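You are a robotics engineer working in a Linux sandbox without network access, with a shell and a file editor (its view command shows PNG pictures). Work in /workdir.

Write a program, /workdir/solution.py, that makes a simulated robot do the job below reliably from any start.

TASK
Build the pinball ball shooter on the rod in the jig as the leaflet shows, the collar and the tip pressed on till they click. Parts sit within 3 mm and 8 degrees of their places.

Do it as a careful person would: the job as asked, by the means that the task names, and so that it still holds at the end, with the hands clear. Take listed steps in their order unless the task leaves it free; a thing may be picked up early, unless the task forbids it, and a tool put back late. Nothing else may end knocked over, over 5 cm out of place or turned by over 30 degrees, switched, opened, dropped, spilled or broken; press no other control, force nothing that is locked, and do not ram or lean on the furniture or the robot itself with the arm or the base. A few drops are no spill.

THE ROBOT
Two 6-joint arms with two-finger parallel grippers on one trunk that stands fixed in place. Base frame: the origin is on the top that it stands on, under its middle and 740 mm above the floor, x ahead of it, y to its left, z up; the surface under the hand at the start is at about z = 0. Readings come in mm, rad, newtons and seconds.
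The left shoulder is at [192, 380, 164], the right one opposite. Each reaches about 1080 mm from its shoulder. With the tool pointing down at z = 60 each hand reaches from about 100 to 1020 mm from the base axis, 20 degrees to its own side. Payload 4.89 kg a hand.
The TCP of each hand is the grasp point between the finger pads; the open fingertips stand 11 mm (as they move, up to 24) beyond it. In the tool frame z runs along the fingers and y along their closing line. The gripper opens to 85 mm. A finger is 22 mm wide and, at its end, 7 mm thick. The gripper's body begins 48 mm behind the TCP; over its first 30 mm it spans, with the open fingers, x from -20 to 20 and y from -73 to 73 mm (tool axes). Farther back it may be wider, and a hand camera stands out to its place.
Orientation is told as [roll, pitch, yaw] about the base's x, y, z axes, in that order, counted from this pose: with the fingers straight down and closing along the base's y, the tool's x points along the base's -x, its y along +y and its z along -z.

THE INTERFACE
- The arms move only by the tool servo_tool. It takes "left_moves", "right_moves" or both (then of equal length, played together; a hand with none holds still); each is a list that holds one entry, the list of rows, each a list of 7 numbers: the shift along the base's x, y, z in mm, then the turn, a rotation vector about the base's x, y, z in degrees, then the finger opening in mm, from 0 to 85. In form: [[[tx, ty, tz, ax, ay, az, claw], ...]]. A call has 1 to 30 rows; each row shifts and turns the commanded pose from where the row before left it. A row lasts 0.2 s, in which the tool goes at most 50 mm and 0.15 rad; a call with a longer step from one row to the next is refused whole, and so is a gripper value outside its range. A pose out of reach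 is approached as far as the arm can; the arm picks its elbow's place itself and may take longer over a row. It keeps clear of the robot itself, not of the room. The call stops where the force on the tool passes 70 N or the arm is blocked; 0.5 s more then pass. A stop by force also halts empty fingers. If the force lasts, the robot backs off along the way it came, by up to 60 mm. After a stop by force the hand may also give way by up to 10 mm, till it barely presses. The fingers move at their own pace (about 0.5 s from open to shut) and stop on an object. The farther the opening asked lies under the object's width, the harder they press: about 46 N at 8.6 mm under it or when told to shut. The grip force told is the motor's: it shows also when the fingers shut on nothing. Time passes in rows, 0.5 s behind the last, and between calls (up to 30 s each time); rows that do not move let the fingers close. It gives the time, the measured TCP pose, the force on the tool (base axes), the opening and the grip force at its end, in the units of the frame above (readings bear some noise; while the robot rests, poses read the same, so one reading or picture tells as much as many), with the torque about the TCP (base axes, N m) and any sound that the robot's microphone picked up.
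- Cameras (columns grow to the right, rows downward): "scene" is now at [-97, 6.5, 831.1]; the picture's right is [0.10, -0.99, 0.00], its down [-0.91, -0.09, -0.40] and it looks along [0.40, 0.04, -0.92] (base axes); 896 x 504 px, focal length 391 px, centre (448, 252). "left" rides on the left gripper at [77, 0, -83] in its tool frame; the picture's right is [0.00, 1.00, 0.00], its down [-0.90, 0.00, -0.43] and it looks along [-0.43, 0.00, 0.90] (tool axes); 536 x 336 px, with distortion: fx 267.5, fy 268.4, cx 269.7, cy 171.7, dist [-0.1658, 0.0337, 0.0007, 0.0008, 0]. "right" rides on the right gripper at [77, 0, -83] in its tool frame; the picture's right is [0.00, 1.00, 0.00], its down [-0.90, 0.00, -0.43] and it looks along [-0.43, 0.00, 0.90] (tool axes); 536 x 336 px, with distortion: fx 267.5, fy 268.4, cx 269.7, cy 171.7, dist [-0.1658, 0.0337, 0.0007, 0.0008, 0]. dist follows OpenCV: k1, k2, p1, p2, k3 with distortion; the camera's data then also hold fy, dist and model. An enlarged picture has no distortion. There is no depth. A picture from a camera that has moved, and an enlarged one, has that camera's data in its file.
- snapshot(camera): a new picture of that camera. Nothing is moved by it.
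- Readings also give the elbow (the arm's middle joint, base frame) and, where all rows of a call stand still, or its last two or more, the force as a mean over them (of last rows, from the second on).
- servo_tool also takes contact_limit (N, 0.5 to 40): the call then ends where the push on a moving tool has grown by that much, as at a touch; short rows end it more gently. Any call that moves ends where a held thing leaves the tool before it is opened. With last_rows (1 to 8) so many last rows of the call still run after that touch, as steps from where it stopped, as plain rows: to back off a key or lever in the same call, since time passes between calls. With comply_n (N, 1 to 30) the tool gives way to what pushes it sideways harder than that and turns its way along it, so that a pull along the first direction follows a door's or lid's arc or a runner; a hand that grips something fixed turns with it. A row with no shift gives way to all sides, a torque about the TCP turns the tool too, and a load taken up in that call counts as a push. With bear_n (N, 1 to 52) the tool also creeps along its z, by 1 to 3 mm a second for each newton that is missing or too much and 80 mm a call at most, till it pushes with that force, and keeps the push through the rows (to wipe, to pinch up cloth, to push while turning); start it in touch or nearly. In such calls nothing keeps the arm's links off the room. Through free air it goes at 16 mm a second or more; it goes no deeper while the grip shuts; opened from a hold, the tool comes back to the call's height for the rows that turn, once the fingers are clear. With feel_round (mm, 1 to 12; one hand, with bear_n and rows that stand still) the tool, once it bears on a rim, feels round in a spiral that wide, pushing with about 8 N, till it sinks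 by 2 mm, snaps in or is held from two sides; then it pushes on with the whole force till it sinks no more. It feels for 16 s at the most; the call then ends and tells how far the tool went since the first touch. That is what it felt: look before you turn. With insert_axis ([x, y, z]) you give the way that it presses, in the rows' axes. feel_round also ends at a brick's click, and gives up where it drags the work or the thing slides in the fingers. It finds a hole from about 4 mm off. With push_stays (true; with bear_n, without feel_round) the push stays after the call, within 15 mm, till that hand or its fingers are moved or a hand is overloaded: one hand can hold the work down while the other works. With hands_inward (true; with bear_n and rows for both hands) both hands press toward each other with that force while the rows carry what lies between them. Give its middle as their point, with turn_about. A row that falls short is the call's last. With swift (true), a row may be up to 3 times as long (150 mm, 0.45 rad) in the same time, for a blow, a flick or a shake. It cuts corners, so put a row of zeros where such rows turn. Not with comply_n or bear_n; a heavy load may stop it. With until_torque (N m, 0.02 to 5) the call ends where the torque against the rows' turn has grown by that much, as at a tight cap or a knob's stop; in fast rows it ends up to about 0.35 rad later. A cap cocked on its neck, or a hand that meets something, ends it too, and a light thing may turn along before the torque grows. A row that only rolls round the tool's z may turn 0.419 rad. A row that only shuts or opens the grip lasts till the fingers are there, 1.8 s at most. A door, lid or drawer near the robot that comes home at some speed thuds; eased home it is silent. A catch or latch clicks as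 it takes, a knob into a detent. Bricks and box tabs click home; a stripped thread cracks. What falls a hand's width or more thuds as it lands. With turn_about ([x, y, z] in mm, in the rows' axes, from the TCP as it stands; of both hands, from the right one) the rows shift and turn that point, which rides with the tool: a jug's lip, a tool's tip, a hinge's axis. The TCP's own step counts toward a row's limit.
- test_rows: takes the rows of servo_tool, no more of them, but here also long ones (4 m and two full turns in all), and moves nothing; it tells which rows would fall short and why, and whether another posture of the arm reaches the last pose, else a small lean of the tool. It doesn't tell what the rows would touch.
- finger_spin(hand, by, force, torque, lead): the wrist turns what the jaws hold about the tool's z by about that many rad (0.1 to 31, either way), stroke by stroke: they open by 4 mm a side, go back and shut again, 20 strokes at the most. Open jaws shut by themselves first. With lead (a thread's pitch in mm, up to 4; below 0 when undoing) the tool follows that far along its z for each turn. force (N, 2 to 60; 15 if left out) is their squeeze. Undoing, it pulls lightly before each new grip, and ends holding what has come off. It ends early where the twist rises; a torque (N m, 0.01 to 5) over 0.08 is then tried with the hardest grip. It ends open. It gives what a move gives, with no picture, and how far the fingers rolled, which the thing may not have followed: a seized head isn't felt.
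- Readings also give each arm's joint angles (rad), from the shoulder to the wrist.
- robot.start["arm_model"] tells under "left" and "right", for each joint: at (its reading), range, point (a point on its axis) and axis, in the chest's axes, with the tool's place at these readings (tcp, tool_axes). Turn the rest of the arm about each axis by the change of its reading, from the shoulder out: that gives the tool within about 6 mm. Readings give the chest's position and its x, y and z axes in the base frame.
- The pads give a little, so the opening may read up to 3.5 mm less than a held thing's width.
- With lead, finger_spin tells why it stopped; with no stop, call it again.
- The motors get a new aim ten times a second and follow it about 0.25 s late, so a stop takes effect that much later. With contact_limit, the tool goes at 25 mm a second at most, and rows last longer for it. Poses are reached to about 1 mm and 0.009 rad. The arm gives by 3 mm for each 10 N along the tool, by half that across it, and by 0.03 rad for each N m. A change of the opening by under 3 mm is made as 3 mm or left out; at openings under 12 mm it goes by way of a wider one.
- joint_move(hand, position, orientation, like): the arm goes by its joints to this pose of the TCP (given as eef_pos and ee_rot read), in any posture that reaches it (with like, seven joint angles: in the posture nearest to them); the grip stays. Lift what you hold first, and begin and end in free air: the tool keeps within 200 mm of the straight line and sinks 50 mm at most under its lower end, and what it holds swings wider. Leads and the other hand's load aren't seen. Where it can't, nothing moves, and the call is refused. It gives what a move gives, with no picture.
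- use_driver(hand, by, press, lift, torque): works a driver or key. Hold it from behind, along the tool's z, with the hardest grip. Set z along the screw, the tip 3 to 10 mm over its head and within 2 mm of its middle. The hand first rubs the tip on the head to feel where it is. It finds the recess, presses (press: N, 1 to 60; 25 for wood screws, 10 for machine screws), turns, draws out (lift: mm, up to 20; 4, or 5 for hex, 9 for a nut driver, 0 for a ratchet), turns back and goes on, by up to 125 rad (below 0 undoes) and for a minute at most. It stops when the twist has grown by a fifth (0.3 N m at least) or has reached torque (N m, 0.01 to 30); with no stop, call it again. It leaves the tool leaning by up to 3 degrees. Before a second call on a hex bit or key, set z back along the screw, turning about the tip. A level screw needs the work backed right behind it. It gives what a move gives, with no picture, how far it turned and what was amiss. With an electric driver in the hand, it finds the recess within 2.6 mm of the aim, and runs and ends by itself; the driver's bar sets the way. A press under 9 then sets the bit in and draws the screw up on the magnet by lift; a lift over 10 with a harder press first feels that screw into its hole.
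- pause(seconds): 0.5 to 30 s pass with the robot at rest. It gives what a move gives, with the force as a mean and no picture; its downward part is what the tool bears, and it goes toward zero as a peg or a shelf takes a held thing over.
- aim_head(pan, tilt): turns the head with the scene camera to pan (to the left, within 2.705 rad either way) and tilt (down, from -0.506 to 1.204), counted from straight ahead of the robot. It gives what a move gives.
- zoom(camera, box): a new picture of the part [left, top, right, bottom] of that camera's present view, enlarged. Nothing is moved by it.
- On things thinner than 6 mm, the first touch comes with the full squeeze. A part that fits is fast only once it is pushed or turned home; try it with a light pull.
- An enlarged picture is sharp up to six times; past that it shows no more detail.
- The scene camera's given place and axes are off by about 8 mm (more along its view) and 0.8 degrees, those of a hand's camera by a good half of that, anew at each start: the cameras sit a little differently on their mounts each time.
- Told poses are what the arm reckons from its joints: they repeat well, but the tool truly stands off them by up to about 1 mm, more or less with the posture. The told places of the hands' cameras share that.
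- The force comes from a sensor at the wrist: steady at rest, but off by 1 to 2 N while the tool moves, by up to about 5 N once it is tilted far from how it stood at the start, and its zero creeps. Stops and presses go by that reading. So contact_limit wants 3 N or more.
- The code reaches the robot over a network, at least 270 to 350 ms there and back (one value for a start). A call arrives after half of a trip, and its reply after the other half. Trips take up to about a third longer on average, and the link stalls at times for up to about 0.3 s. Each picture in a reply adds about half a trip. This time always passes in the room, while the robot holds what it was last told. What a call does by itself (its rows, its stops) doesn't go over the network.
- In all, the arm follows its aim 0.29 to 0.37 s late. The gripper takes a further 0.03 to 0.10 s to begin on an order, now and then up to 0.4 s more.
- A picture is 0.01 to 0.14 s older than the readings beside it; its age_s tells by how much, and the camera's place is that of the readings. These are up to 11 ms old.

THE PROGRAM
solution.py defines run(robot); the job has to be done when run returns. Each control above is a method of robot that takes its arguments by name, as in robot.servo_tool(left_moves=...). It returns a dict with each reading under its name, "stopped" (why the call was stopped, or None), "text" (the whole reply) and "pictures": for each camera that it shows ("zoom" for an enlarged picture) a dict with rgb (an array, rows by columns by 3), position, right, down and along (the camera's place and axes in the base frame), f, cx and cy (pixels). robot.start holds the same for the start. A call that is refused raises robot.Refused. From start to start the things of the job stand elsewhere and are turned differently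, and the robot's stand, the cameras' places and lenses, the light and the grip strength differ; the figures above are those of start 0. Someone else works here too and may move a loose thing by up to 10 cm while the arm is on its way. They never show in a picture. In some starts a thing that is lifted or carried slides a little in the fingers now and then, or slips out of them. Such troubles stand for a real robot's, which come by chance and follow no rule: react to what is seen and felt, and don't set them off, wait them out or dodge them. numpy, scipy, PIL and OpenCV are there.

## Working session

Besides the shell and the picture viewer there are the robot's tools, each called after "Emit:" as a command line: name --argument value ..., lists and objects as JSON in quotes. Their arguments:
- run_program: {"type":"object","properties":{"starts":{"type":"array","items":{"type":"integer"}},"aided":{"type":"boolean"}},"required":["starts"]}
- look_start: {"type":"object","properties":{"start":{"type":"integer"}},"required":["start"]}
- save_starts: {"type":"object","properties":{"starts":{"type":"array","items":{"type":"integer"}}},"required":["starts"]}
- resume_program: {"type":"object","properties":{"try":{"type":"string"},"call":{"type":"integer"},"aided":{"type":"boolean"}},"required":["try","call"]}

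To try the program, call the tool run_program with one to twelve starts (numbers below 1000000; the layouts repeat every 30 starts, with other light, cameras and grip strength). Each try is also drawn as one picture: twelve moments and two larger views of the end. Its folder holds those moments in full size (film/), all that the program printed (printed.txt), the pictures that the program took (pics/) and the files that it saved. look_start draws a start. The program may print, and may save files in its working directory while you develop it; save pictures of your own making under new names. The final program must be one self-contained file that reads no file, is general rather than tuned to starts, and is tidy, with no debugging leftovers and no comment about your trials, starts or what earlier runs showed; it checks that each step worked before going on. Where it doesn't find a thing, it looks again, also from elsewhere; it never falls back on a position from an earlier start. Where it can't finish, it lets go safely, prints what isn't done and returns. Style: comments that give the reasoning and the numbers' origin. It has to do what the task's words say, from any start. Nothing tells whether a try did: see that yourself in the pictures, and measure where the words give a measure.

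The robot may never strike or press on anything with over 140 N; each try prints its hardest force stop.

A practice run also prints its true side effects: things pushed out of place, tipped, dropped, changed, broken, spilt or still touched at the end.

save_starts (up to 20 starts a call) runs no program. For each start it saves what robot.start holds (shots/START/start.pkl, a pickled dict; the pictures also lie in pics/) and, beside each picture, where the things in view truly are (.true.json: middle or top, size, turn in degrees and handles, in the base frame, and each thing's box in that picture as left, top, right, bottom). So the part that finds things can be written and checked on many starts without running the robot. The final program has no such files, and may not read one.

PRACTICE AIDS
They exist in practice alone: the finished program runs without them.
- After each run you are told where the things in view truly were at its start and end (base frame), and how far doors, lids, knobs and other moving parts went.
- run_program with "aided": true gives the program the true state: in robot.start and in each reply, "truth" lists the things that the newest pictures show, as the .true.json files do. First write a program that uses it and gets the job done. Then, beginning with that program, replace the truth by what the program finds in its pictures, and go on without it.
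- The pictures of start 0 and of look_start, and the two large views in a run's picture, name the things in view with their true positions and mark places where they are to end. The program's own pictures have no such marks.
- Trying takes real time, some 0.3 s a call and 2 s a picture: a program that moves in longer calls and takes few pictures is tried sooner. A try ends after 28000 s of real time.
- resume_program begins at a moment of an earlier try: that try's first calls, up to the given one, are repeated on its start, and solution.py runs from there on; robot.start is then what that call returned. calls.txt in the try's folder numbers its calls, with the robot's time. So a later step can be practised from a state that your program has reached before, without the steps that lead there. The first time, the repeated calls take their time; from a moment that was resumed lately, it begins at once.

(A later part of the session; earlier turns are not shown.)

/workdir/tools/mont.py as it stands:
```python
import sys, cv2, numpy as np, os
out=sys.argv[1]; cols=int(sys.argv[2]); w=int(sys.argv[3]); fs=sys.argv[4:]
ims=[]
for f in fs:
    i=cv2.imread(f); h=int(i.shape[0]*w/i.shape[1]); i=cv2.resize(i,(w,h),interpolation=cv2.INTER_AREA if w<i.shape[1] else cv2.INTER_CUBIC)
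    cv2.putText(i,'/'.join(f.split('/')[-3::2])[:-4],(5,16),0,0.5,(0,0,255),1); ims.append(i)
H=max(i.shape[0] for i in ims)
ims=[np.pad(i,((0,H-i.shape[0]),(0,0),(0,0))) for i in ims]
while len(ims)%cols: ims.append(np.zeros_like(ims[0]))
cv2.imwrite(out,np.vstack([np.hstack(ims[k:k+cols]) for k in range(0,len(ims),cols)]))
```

Emit:
run_program --starts '[4]' --aided true

```text
start 4: the program ran to its end; ended at 45 s after 34 calls; force stops 0; side effects: none; picture: runs/005_start4/film.png
truly, at the start (base frame, mm): short barrel spring middle [183.0, 204.0, 10.0], turned -93.0 degrees; shooter housing middle [192.0, -227.0, 23.0], turned -54.0 degrees; long shooter spring middle [191.0, 346.0, 44.0], turned -41.0 degrees; brass shooter collar middle [126.0, 281.0, 5.0], turned -151.0 degrees; white shooter tip middle [227.0, -104.0, 8.0], turned -72.0 degrees; ball shooter leaflet middle [466.0, 122.0, 133.0], turned -78.0 degrees; shooter rod middle [232.0, 74.0, 101.0], turned -78.0 degrees; spring peg block middle [228.0, 313.0, 10.0], turned -41.0 degrees; playfield leaflet middle [345.0, 812.0, 133.0], turned -78.0 degrees
truly, at the end (base frame, mm): short barrel spring middle [183.0, 204.0, 10.0], turned -93.0 degrees; shooter housing middle [192.0, -227.0, 23.0], turned -54.0 degrees; long shooter spring middle [191.0, 346.0, 44.0], turned -41.0 degrees; brass shooter collar middle [126.0, 281.0, 5.0], turned -151.0 degrees; white shooter tip middle [227.0, -104.0, 8.0], turned -72.0 degrees; shooter rod middle [232.0, 74.0, 101.0], turned -78.0 degrees; ball shooter leaflet middle [466.0, 122.0, 133.0], turned -78.0 degrees; spring peg block middle [228.0, 313.0, 10.0], turned -41.0 degrees; playfield leaflet middle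 [345.0, 812.0, 133.0], turned -78.0 degrees
0.0, 0.0, 0.0] F [0.1, 0.0, -0.7] M [0.01, 0.01, 0.0] op 85.1 0.0 stop None [] {} []
t=11.4 pos [232.8, -99.4, 330.4] rot [0.0, 0.0, 0.0] F [-0.1, 0.2, -0.3] M [-0.01, -0.03, -0.01] op 85.1 0.0 stop None [] {} []
t=12.6 pos [232.8, -99.4, 330.4] rot [0.0, 0.0, 0.0] F [-0.2, -0.1, -0.6] M [0.02, -0.03, -0.01] op 85.1 0.1 stop None [] {} []
t=15.2 pos [232.2, -149.6, 130.4] rot [-0.002, 0.791, -0.522] F [0.9, 3.1, 0.5] M [-0.34, 0.01, 0.29] op 85.1 0.1 stop None [] {} []
t=16.7 pos [226.0, -104.0, 49.9] rot [-0.005, 0.782, -0.527] F [0.4, 3.0, 1.3] M [-0.35, -0.1, 0.25] op 85.1 0.1 stop None [] {} []
{'position': array([ 229.4, -105.5,  163.8]), 'right': array([ 0.5 ,  0.87, -0.  ]), 'down': array([ 0.82, -0.47, -0.33]), 'along': array([-0.28,  0.16, -0.94]), 'f': 1143.2, 'cx': 263.2, 'cy': -215.4, 'age_s': 0.041, 'rgb': (332, 536, 3)} 1.0463778972625732
t=18.9 pos [192.4, -227.6, 89.9] rot [0.014, 0.787, -0.519] F [0.3, 2.5, 0.7] M [-0.29, -0.01, 0.21] op 85.1 0.0 stop None [] {} []
t=21.5 pos [232.0, -60.5, 239.7] rot [-0.007, 0.78, -0.522] F [0.2, 2.8, -0.1] M [-0.29, -0.01, 0.18] op 85.1 0.1 stop None [] {} []
t=23.4 pos [231.7, 74.3, 230.6] rot [-0.007, 0.784, -1.054] F [-0.4, 2.0, 0.8] M [-0.27, -0.12, 0.02] op 85.1 0.1 stop None [] {} []
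t=25.9 pos [232.1, -19.8, 200.1] rot [0.012, 0.789, -1.037] F [0.3, 2.5, 0.7] M [-0.31, -0.01, 0.13] op 85.1 0.1 stop None [] {} []
t=29.2 pos [233.1, -49.8, 299.7] rot [0.0, 0.0, 0.347] F [-0.1, 0.2, -1.0] M [-0.03, 0.0, -0.02] op 85.1 0.1 stop None [] {} []
t=32.3 pos [231.5, -49.7, 299.4] rot [0.003, -0.002, 1.742] F [-0.3, 0.2, -0.4] M [-0.02, -0.05, -0.02] op 85.1 0.0 stop None [] {} []
t=34.5 pos [231.9, 19.7, 180.5] rot [-0.007, -0.782, 1.747] F [-0.1, 0.7, 0.8] M [-0.15, -0.06, -0.01] op 85.1 0.1 stop None [] {} []
t=36.2 pos [232.1, 20.0, 109.5] rot [0.002, -0.791, 1.744] F [-0.4, 1.4, 0.7] M [-0.22, -0.09, -0.02] op 85.1 0.0 stop None [] {} []
t=38.0 pos [231.9, -19.5, 70.2] rot [0.005, -0.784, 1.742] F [-0.1, 1.6, 0.4] M [-0.21, -0.05, -0.02] op 85.1 0.2 stop None [] {} []
t=40.6 pos [231.8, -19.3, 70.2] rot [0.005, -0.78, 1.742] F [0.1, 1.3, 0.4] M [-0.17, -0.03, 0.01] op 0.0 28.5 stop None [] {} []
t=42.6 pos [231.8, -19.3, 70.1] rot [0.005, -0.78, 1.742] F [0.0, 2.0, 0.7] M [-0.26, -0.04, 0.0] op 18.1 0.1 stop None [] {} []
dict_keys(['stopped', 'text', 'taken', 'truth', 'pictures'])
dict_keys(['stopped', 'text', 'taken', 'truth', 'pictures'])
dict_keys(['stopped', 'text', 'taken', 'truth', 'pictures'])
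```

```bash
cd /workdir; head -32 runs/005_start4/printed.txt; ls runs/005_start4/pics/*.png; python3 tools/mont.py view/a.png 3 600 $(ls runs/005_start4/pics/*.png | grep -v 000_)
```

```text
t=1.8 pos [231.9, -100.2, 329.7] rot [0.002, -0.001, 0.0] F [0.5, 0.1, -0.5] M [0.0, 0.09, 0.0] op 85.1 0.0 stop None [] {} []
clock: 1.8
left_eef_pos: [460.6, 475.4, 321.0]
left_ee_rot: [0.0, 0.0, -0.002]
left_wrist_force: [0.1, -0.2, -0.1]
left_torque: [0.03, 0.01, -0.01]
left_opening: 85.1
left_grasp_force: 0.1
left_joint angles: [-0.475, -0.264, 0.0, 1.862, 1.6, 1.571, -0.476]
left_elbow: [-35.1, 362.9, 574.0]
right_eef_pos: [231.9, -100.2, 329.7]
right_ee_rot: [0.002, -0.001, 0.0]
right_wrist_force: [0.5, 0.1, -0.5]
right_torque: [0.0, 0.09, 0.0]
right_opening: 85.1
right_grasp_force: 0.0
right_joint angles: [0.7, -0.372, 0.0, 1.913, 1.543, 1.571, 0.7]
right_elbow: [-62.9, -514.0, 560.0]
right joints allow a turn about the tool's z of: [2.269, -3.665]
chest position: [0.1, 0.0, 163.9]
chest axes: [[1.0, -0.0001, 0.0], [0.0001, 1.0, 0.0], [0.0, 0.0, 1.0]] dict_keys(['stopped', 'text', 'clock', 'left_eef_pos', 'left_ee_rot', 'left_wrist_force', 'left_torque', 'left_opening', 'left_grasp_force', 'left_joint angles', 'left_elbow', 'right_eef_pos', 'right_ee_rot', 'right_wrist_force', 'right_torque', 'right_opening', 'right_grasp_force', 'right_joint angles', 'right_elbow', "right joints allow a turn about the tool's z of", 'chest position', 'chest axes', 'truth', 'pictures']) 1.8542449474334717
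t=3.0 pos [232.0, -100.1, 329.7] rot [0.0, 0.0, 0.0] F [0.3, 0.3, -0.7] M [-0.03, 0.06, -0.01] op 85.1 0.0 stop None [] {} []
t=4.3 pos [232.0, -100.1, 329.7] rot [0.0, 0.0, 0.0] F [0.4, 0.5, -0.6] M [-0.06, 0.07, -0.01] op 85.1 0.0 stop None [] {} []
t=5.7 pos [232.0, -100.1, 329.7] rot [0.0, 0.0, 0.0] F [0.6, 0.4, -0.7] M [-0.05, 0.09, -0.01] op 85.1 0.1 stop None [] {} []
t=6.9 pos [232.0, -100.1, 329.7] rot [0.0, 0.0, 0.0] F [0.4, 0.3, -0.8] M [-0.04, 0.07, 0.0] op 85.1 0.1 stop None [] {} []
t=8.0 pos [232.0, -100.1, 329.7] rot [0.0, 0.0, 0.0] F [0.4, 0.2, -1.1] M [-0.02, 0.07, -0.01] op 85.1 0.0 stop None [] {} []
t=9.2 pos [232.9, -99.4, 330.4] rot [0.0, 0.0, 0.0] F [0.3, 0.1, -1.1] M [0.01, 0.03, 0.0] op 85.1 0.1 stop None [] {} []
t=10.3 pos [232.8, -99.4, 330.4] rot [0.0, 0.0, 0.0] F [0.1, 0.0, -0.7] M [0.01, 0.01, 0.0] op 85.1 0.0 stop None [] {} []
t=11.4 pos [232.8, -99.4, 330.4] rot [0.0, 0.0, 0.0] F [-0.1, 0.2, -0.3] M [-0.01, -0.03, -0.01] op 85.1 0.0 stop None [] {} []
t=12.6 pos [232.8, -99.4, 330.4] rot [0.0, 0.0, 0.0] F [-0.2, -0.1, -0.6] M [0.02, -0.03, -0.01] op 85.1 0.1 stop None [] {} []
t=15.2 pos [232.2, -149.6, 130.4] rot [-0.002, 0.791, -0.522] F [0.9, 3.1, 0.5] M [-0.34, 0.01, 0.29] op 85.1 0.1 stop None [] {} []
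t=16.7 pos [226.0, -104.0, 49.9] rot [-0.005, 0.782, -0.527] F [0.4, 3.0, 1.3] M [-0.35, -0.1, 0.25] op 85.1 0.1 stop None [] {} []
runs/005_start4/pics/000_left.png
runs/005_start4/pics/000_right.png
runs/005_start4/pics/000_scene.png
runs/005_start4/pics/016_zoom.png
runs/005_start4/pics/018_zoom.png
runs/005_start4/pics/022_zoom.png
runs/005_start4/pics/023_zoom.png
runs/005_start4/pics/030_zoom.png
runs/005_start4/pics/032_zoom.png
runs/005_start4/pics/034_zoom.png
runs/005_start4/pics/038_left.png
runs/005_start4/pics/039_right.png
runs/005_start4/pics/040_scene.png
runs/005_start4/pics/041_zoom.png
```

View /workdir/view/a.png

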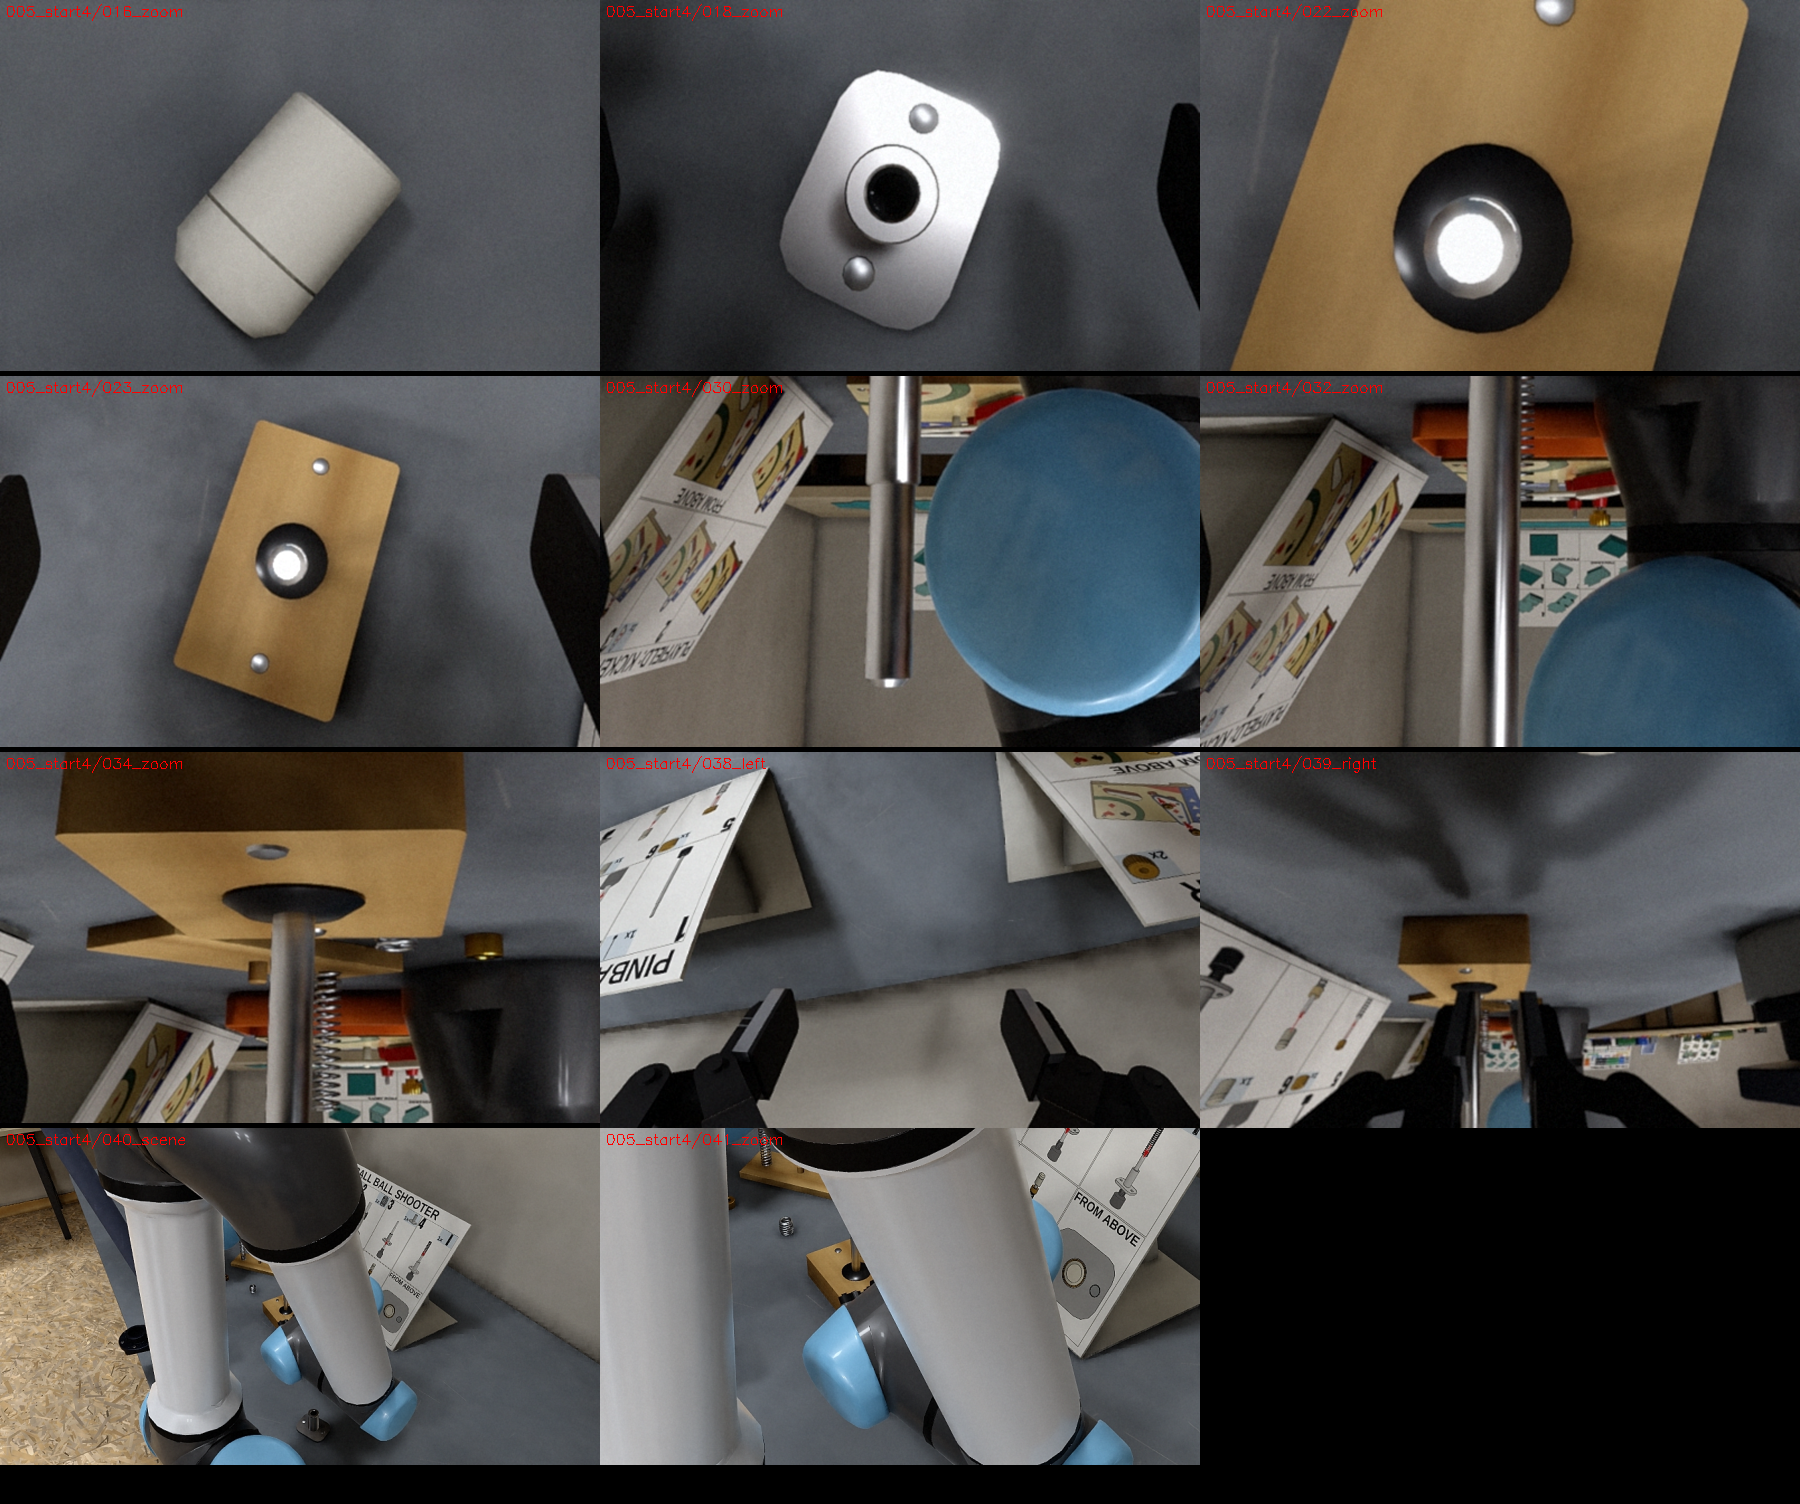

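```bash
cd /workdir; cat > tools/ov.py <<'E'
import pickle, json, cv2, numpy as np
def proj(p,P):
    d=np.atleast_2d(P)-p['position']; z=d@p['along']
    return np.c_[p['cx']+p['f']*(d@p['right'])/z, p['cy']+p['f']*(d@p['down'])/z]
def load(s): return pickle.load(open(f'/workdir/shots/{s}/start.pkl','rb'))
E
python3 - <<'E'
import sys; sys.path.insert(0,'/workdir/tools')
from ov import *
out=[]
for s in (2,3,7,8,9,13,12,17,24):
    d=load(s); p=d['pictures']['scene']; im=cv2.resize(p['rgb'][...,::-1],None,fx=3,fy=3,interpolation=cv2.INTER_CUBIC)
    def line(P,c):
        cv2.polylines(im,[np.round(proj(p,np.array(P,float))*3).astype(np.int32)],False,c,1)
    a=np.linspace(0,6.283,30)
    for z in (0,50): line(np.c_[50*np.cos(a),50*np.sin(a),z+0*a],(0,255,0))
    line([[-70,-25,110],[90,-25,110],[90,25,110],[-70,25,110],[-70,-25,110]],(0,0,255))
    line([[0,0,0],[0,0,110],[-100,0,750]],(0,255,255))
    u,v=proj(p,[0,0,120])[0]*3
    im=np.pad(im,((600,600),(600,600),(0,0))); u=int(np.clip(u,0,2688))+600; v=int(np.clip(v,0,1512))+600
    c=im[v-300:v+300,u-300:u+300].copy(); cv2.putText(c,str(s),(10,30),0,1,(0,0,255),2); out.append(c)
cv2.imwrite('/workdir/view/a.png',np.vstack([np.hstack(out[i:i+3]) for i in (0,3,6)]))
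E
```

```text
(no output)
```

View /workdir/view/a.png

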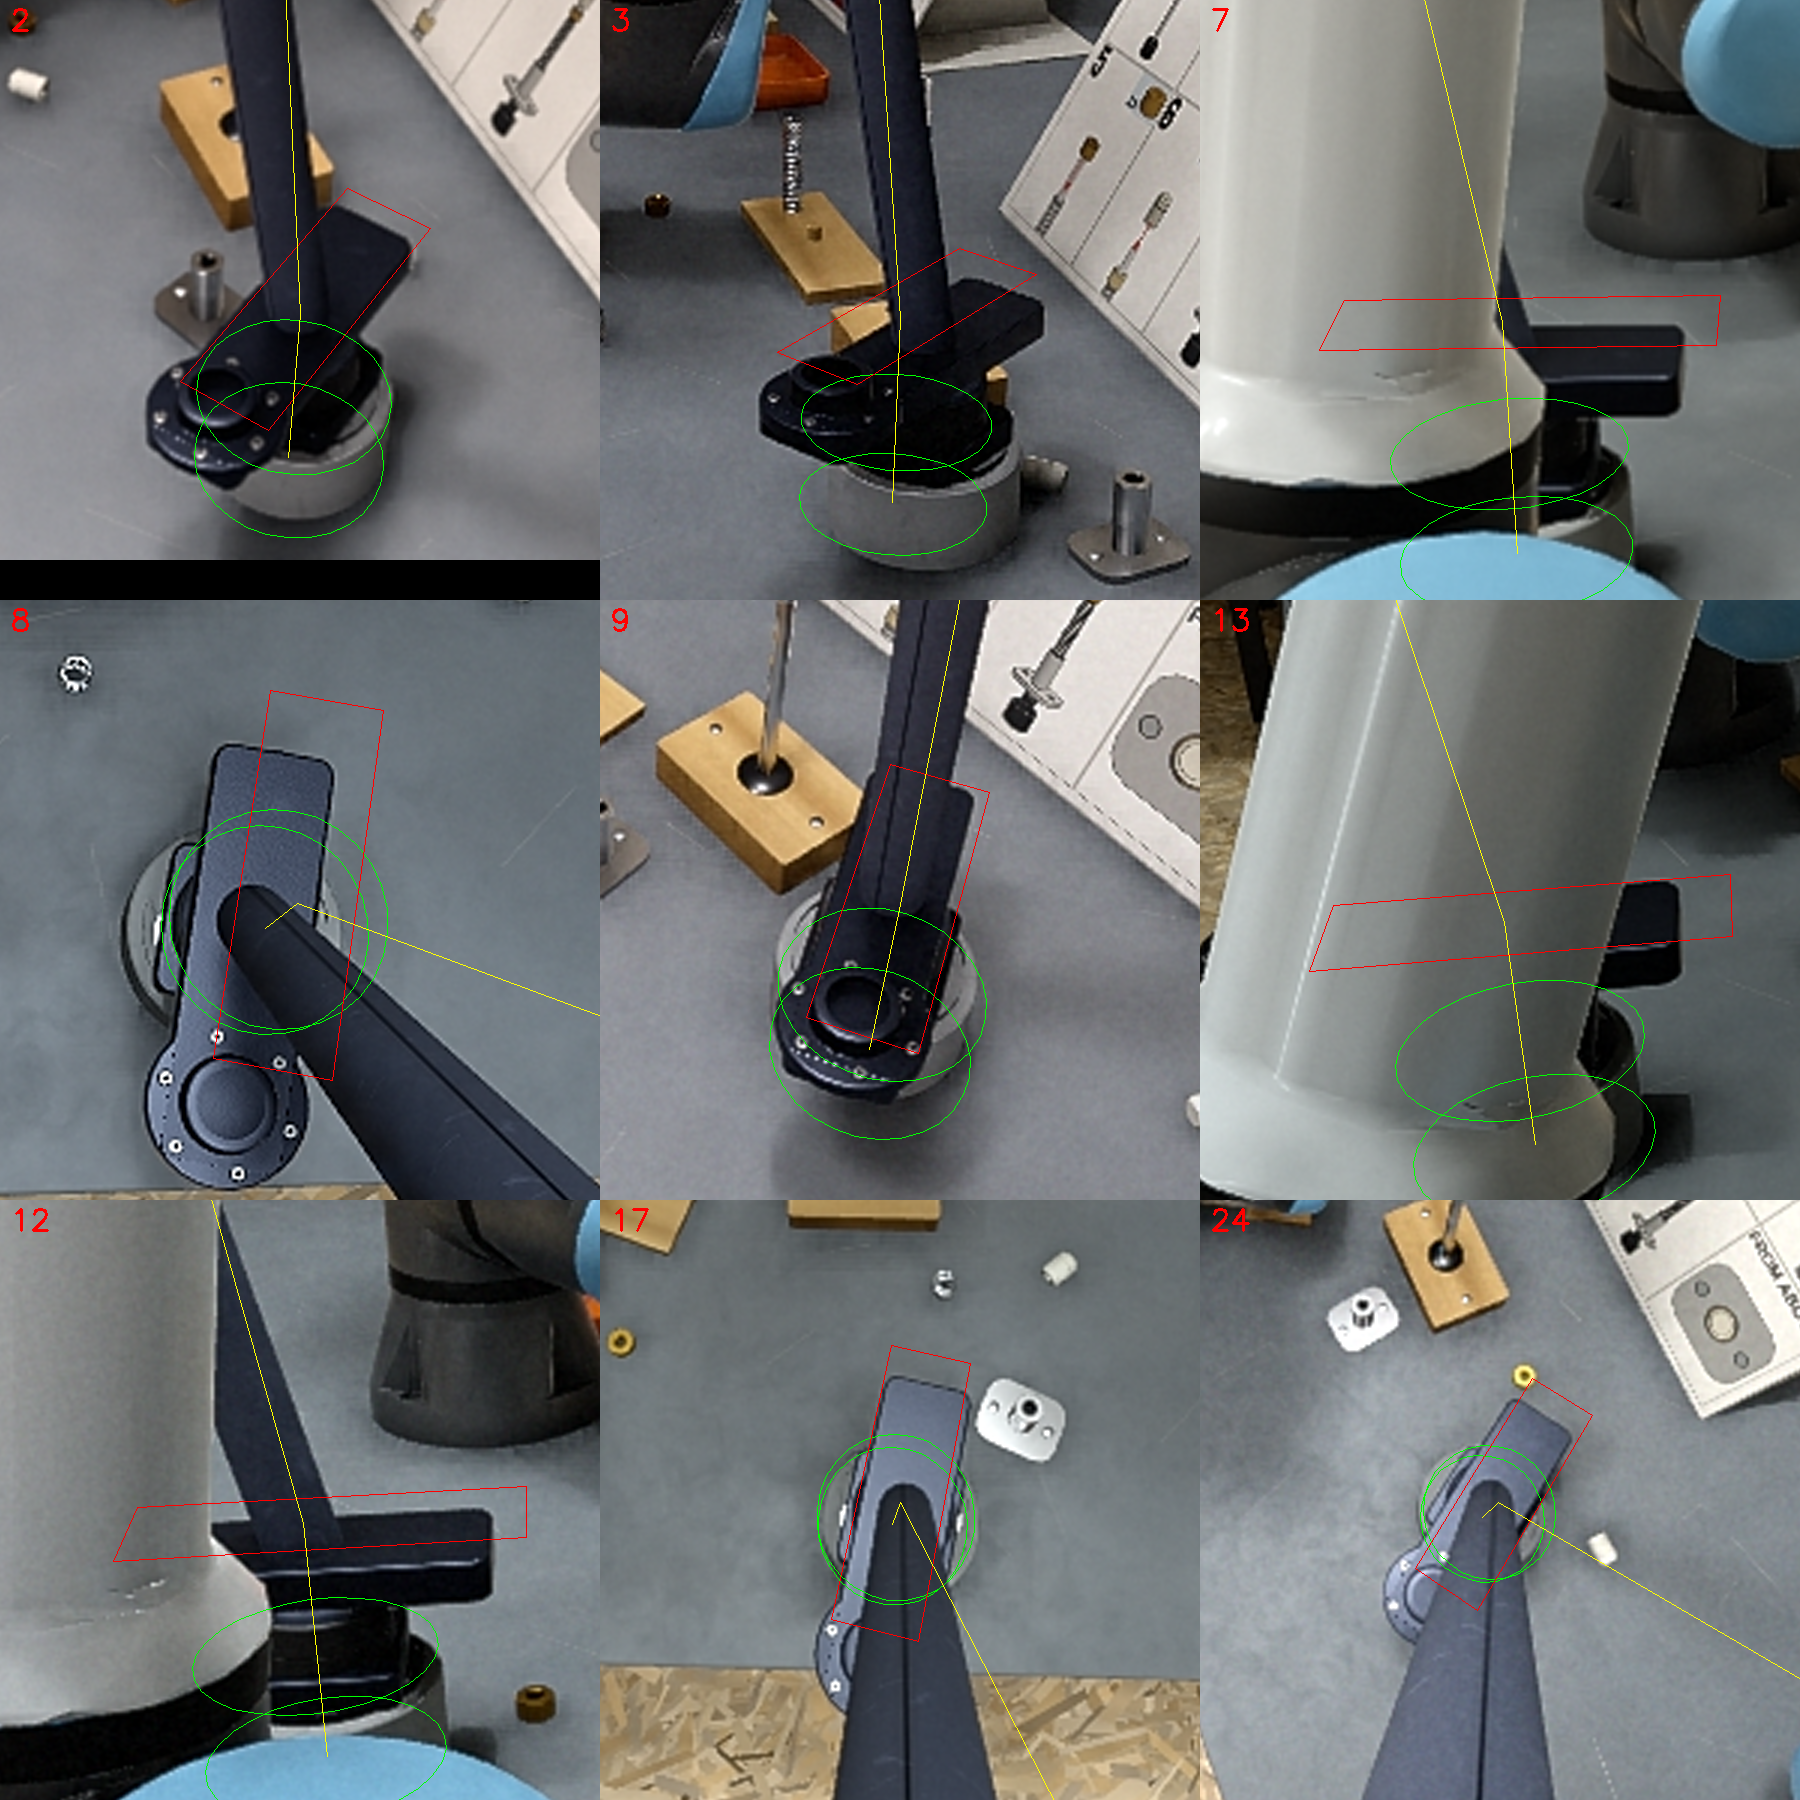

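```bash
cd /workdir; python3 - <<'E'
import sys; sys.path.insert(0,'/workdir/tools')
from ov import *
np.set_printoptions(precision=1,suppress=True)
def bp(p,u,v,z):
    d=np.array(p['along'])+(u-p['cx'])/p['f']*np.array(p['right'])+(v-p['cy'])/p['f']*np.array(p['down']); return p['position']+d*(z-p['position'][2])/d[2]
def jf(P,rod,yaw):
    a=np.radians(yaw+90); d=P[:2]-rod; return np.array([d@[np.cos(a),np.sin(a)], d@[-np.sin(a),np.cos(a)]])
p=load(0)['pictures']['scene']
for n,(u,v,z) in dict(backR=(625,92,0),back=(245,117,0),frontL=(0,463,0),frontR=(590,413,0),lbl=(343,219,0),lbr=(515,205,0),ltl=(313,89,265),ltr=(523,75,265)).items(): print(n,jf(bp(p,u,v,z),[232,74],-78))
p=load(11)['pictures']['scene']
for n,(u,v,z) in dict(backR=(690,99,0),frontR=(668,445,0)).items(): print(n,jf(bp(p,u,v,z),[232,74],-78))
p=load(9)['pictures']['scene']
for n,(u,v,z) in dict(frontL=(133,104,0),front=(395,500,0),back=(800,260,0)).items(): print(n,jf(bp(p,u,v,z),[116,88],-123))
# rod profile from the side picture
p=json.load(open('runs/005_start4/pics/030_zoom.json')); p={k:np.array(v) for k,v in p.items()}
def onplane(p,u,v):
    d=p['along']+(u-p['cx'])/p['f']*p['right']+(v-p['cy'])/p['f']*p['down']; n=np.r_[np.array([232,74])-p['position'][:2],0]
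    return p['position']+d*(n@n)/(d@n)
k=536/600
for n,(u,v) in dict(top=(290,311),cham=(290,303),step=(292,108),tl=(266,300),tr=(310,300),fl=(276,311),fr=(303,311),sl=(268,100),sr=(321,100)).items(): print(n,onplane(p,u*k,v*k))
p=json.load(open('runs/005_start4/pics/034_zoom.json')); p={k:np.array(v) for k,v in p.items()}
for n,(u,v) in dict(kl=(223,148),kr=(366,150),rodfoot=(293,165)).items(): print(n,onplane(p,u*k,v*k))
N=['short barrel spring','shooter housing','long shooter spring','brass shooter collar','white shooter tip','ball shooter leaflet','spring peg block','scrap tray','playfield leaflet']
D={n:[] for n in N}
for s in range(40):
    th={}
    for c in ['scene','left','right']:
        for t in json.load(open(f'shots/{s}/pics/000_{c}.true.json'))['things']: th[t['name']]=t
    if 'shooter rod' in th:
        r=th['shooter rod']
        for n in N:
            if n in th: D[n].append(jf(np.array(th[n]['centre']),r['centre'][:2],r['yaw']))
for n in N: print(n,np.min(D[n],0),np.max(D[n],0))
E
python3 - <<'E'
import cv2,numpy as np
a=cv2.imread('/workdir/shots/7/pics/000_scene.png')[0:110,590:830]; b=cv2.imread('/workdir/shots/5/pics/000_scene.png')[170:400,320:560]
c=cv2.imread('/workdir/shots/11/pics/000_scene.png')[40:170,280:440]
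f=lambda i,w:cv2.resize(i,None,fx=w/i.shape[1],fy=w/i.shape[1],interpolation=cv2.INTER_CUBIC)
g=lambda i:(255*(i/255.)**.5).astype(np.uint8)
cv2.imwrite('/workdir/view/a.png',g(np.hstack([f(a,900)[:410],cv2.resize(b,(428,410)),cv2.resize(c,(505,410))])))
E
```

```text
backR [ 466.  -587.2]
back [487.2 474. ]
frontL [-314.5  846.4]
frontR [-346.7 -277.4]
lbl [140.1 206.6]
lbr [ 134.7 -213. ]
ltl [281.8 199.7]
ltr [ 275.3 -211.7]
backR [ 494.3 -604.2]
frontR [-328.8 -593.9]
frontL [-319.5 1241.2]
front [-322.5 -109.3]
back [ 565.7 -157.1]
top [233.7  74.2 202.1]
cham [233.8  74.2 200.9]
step [234.4  74.3 169. ]
tl [237.8  74.7 200.5]
tr [230.5  73.8 200.5]
fl [236.1  74.5 202.1]
fr [231.6  74.  202.1]
sl [238.8  74.8 167.7]
sr [229.3  73.7 167.6]
kl [250.6  75.8  33.6]
kr [218.4  72.7  33.6]
rodfoot [234.8  74.3  37.2]
short barrel spring [-170.6  -57.9] [155.8 345.1]
shooter housing [-184.1 -287.4] [103.   25.6]
long shooter spring [-148.1  183.2] [ 63.2 277.9]
brass shooter collar [-167.2 -180.8] [190.1 327.8]
white shooter tip [-158.8 -302.8] [ 45.5 104.7]
ball shooter leaflet [237.9 -17.1] [244.3  -0.4]
spring peg block [-141.2  140.3] [ 45.8 234.6]
scrap tray [ 18.4 499.9] [ 18.8 500.1]
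playfield leaflet [262.8 697.6] [264.1 698.6]
```

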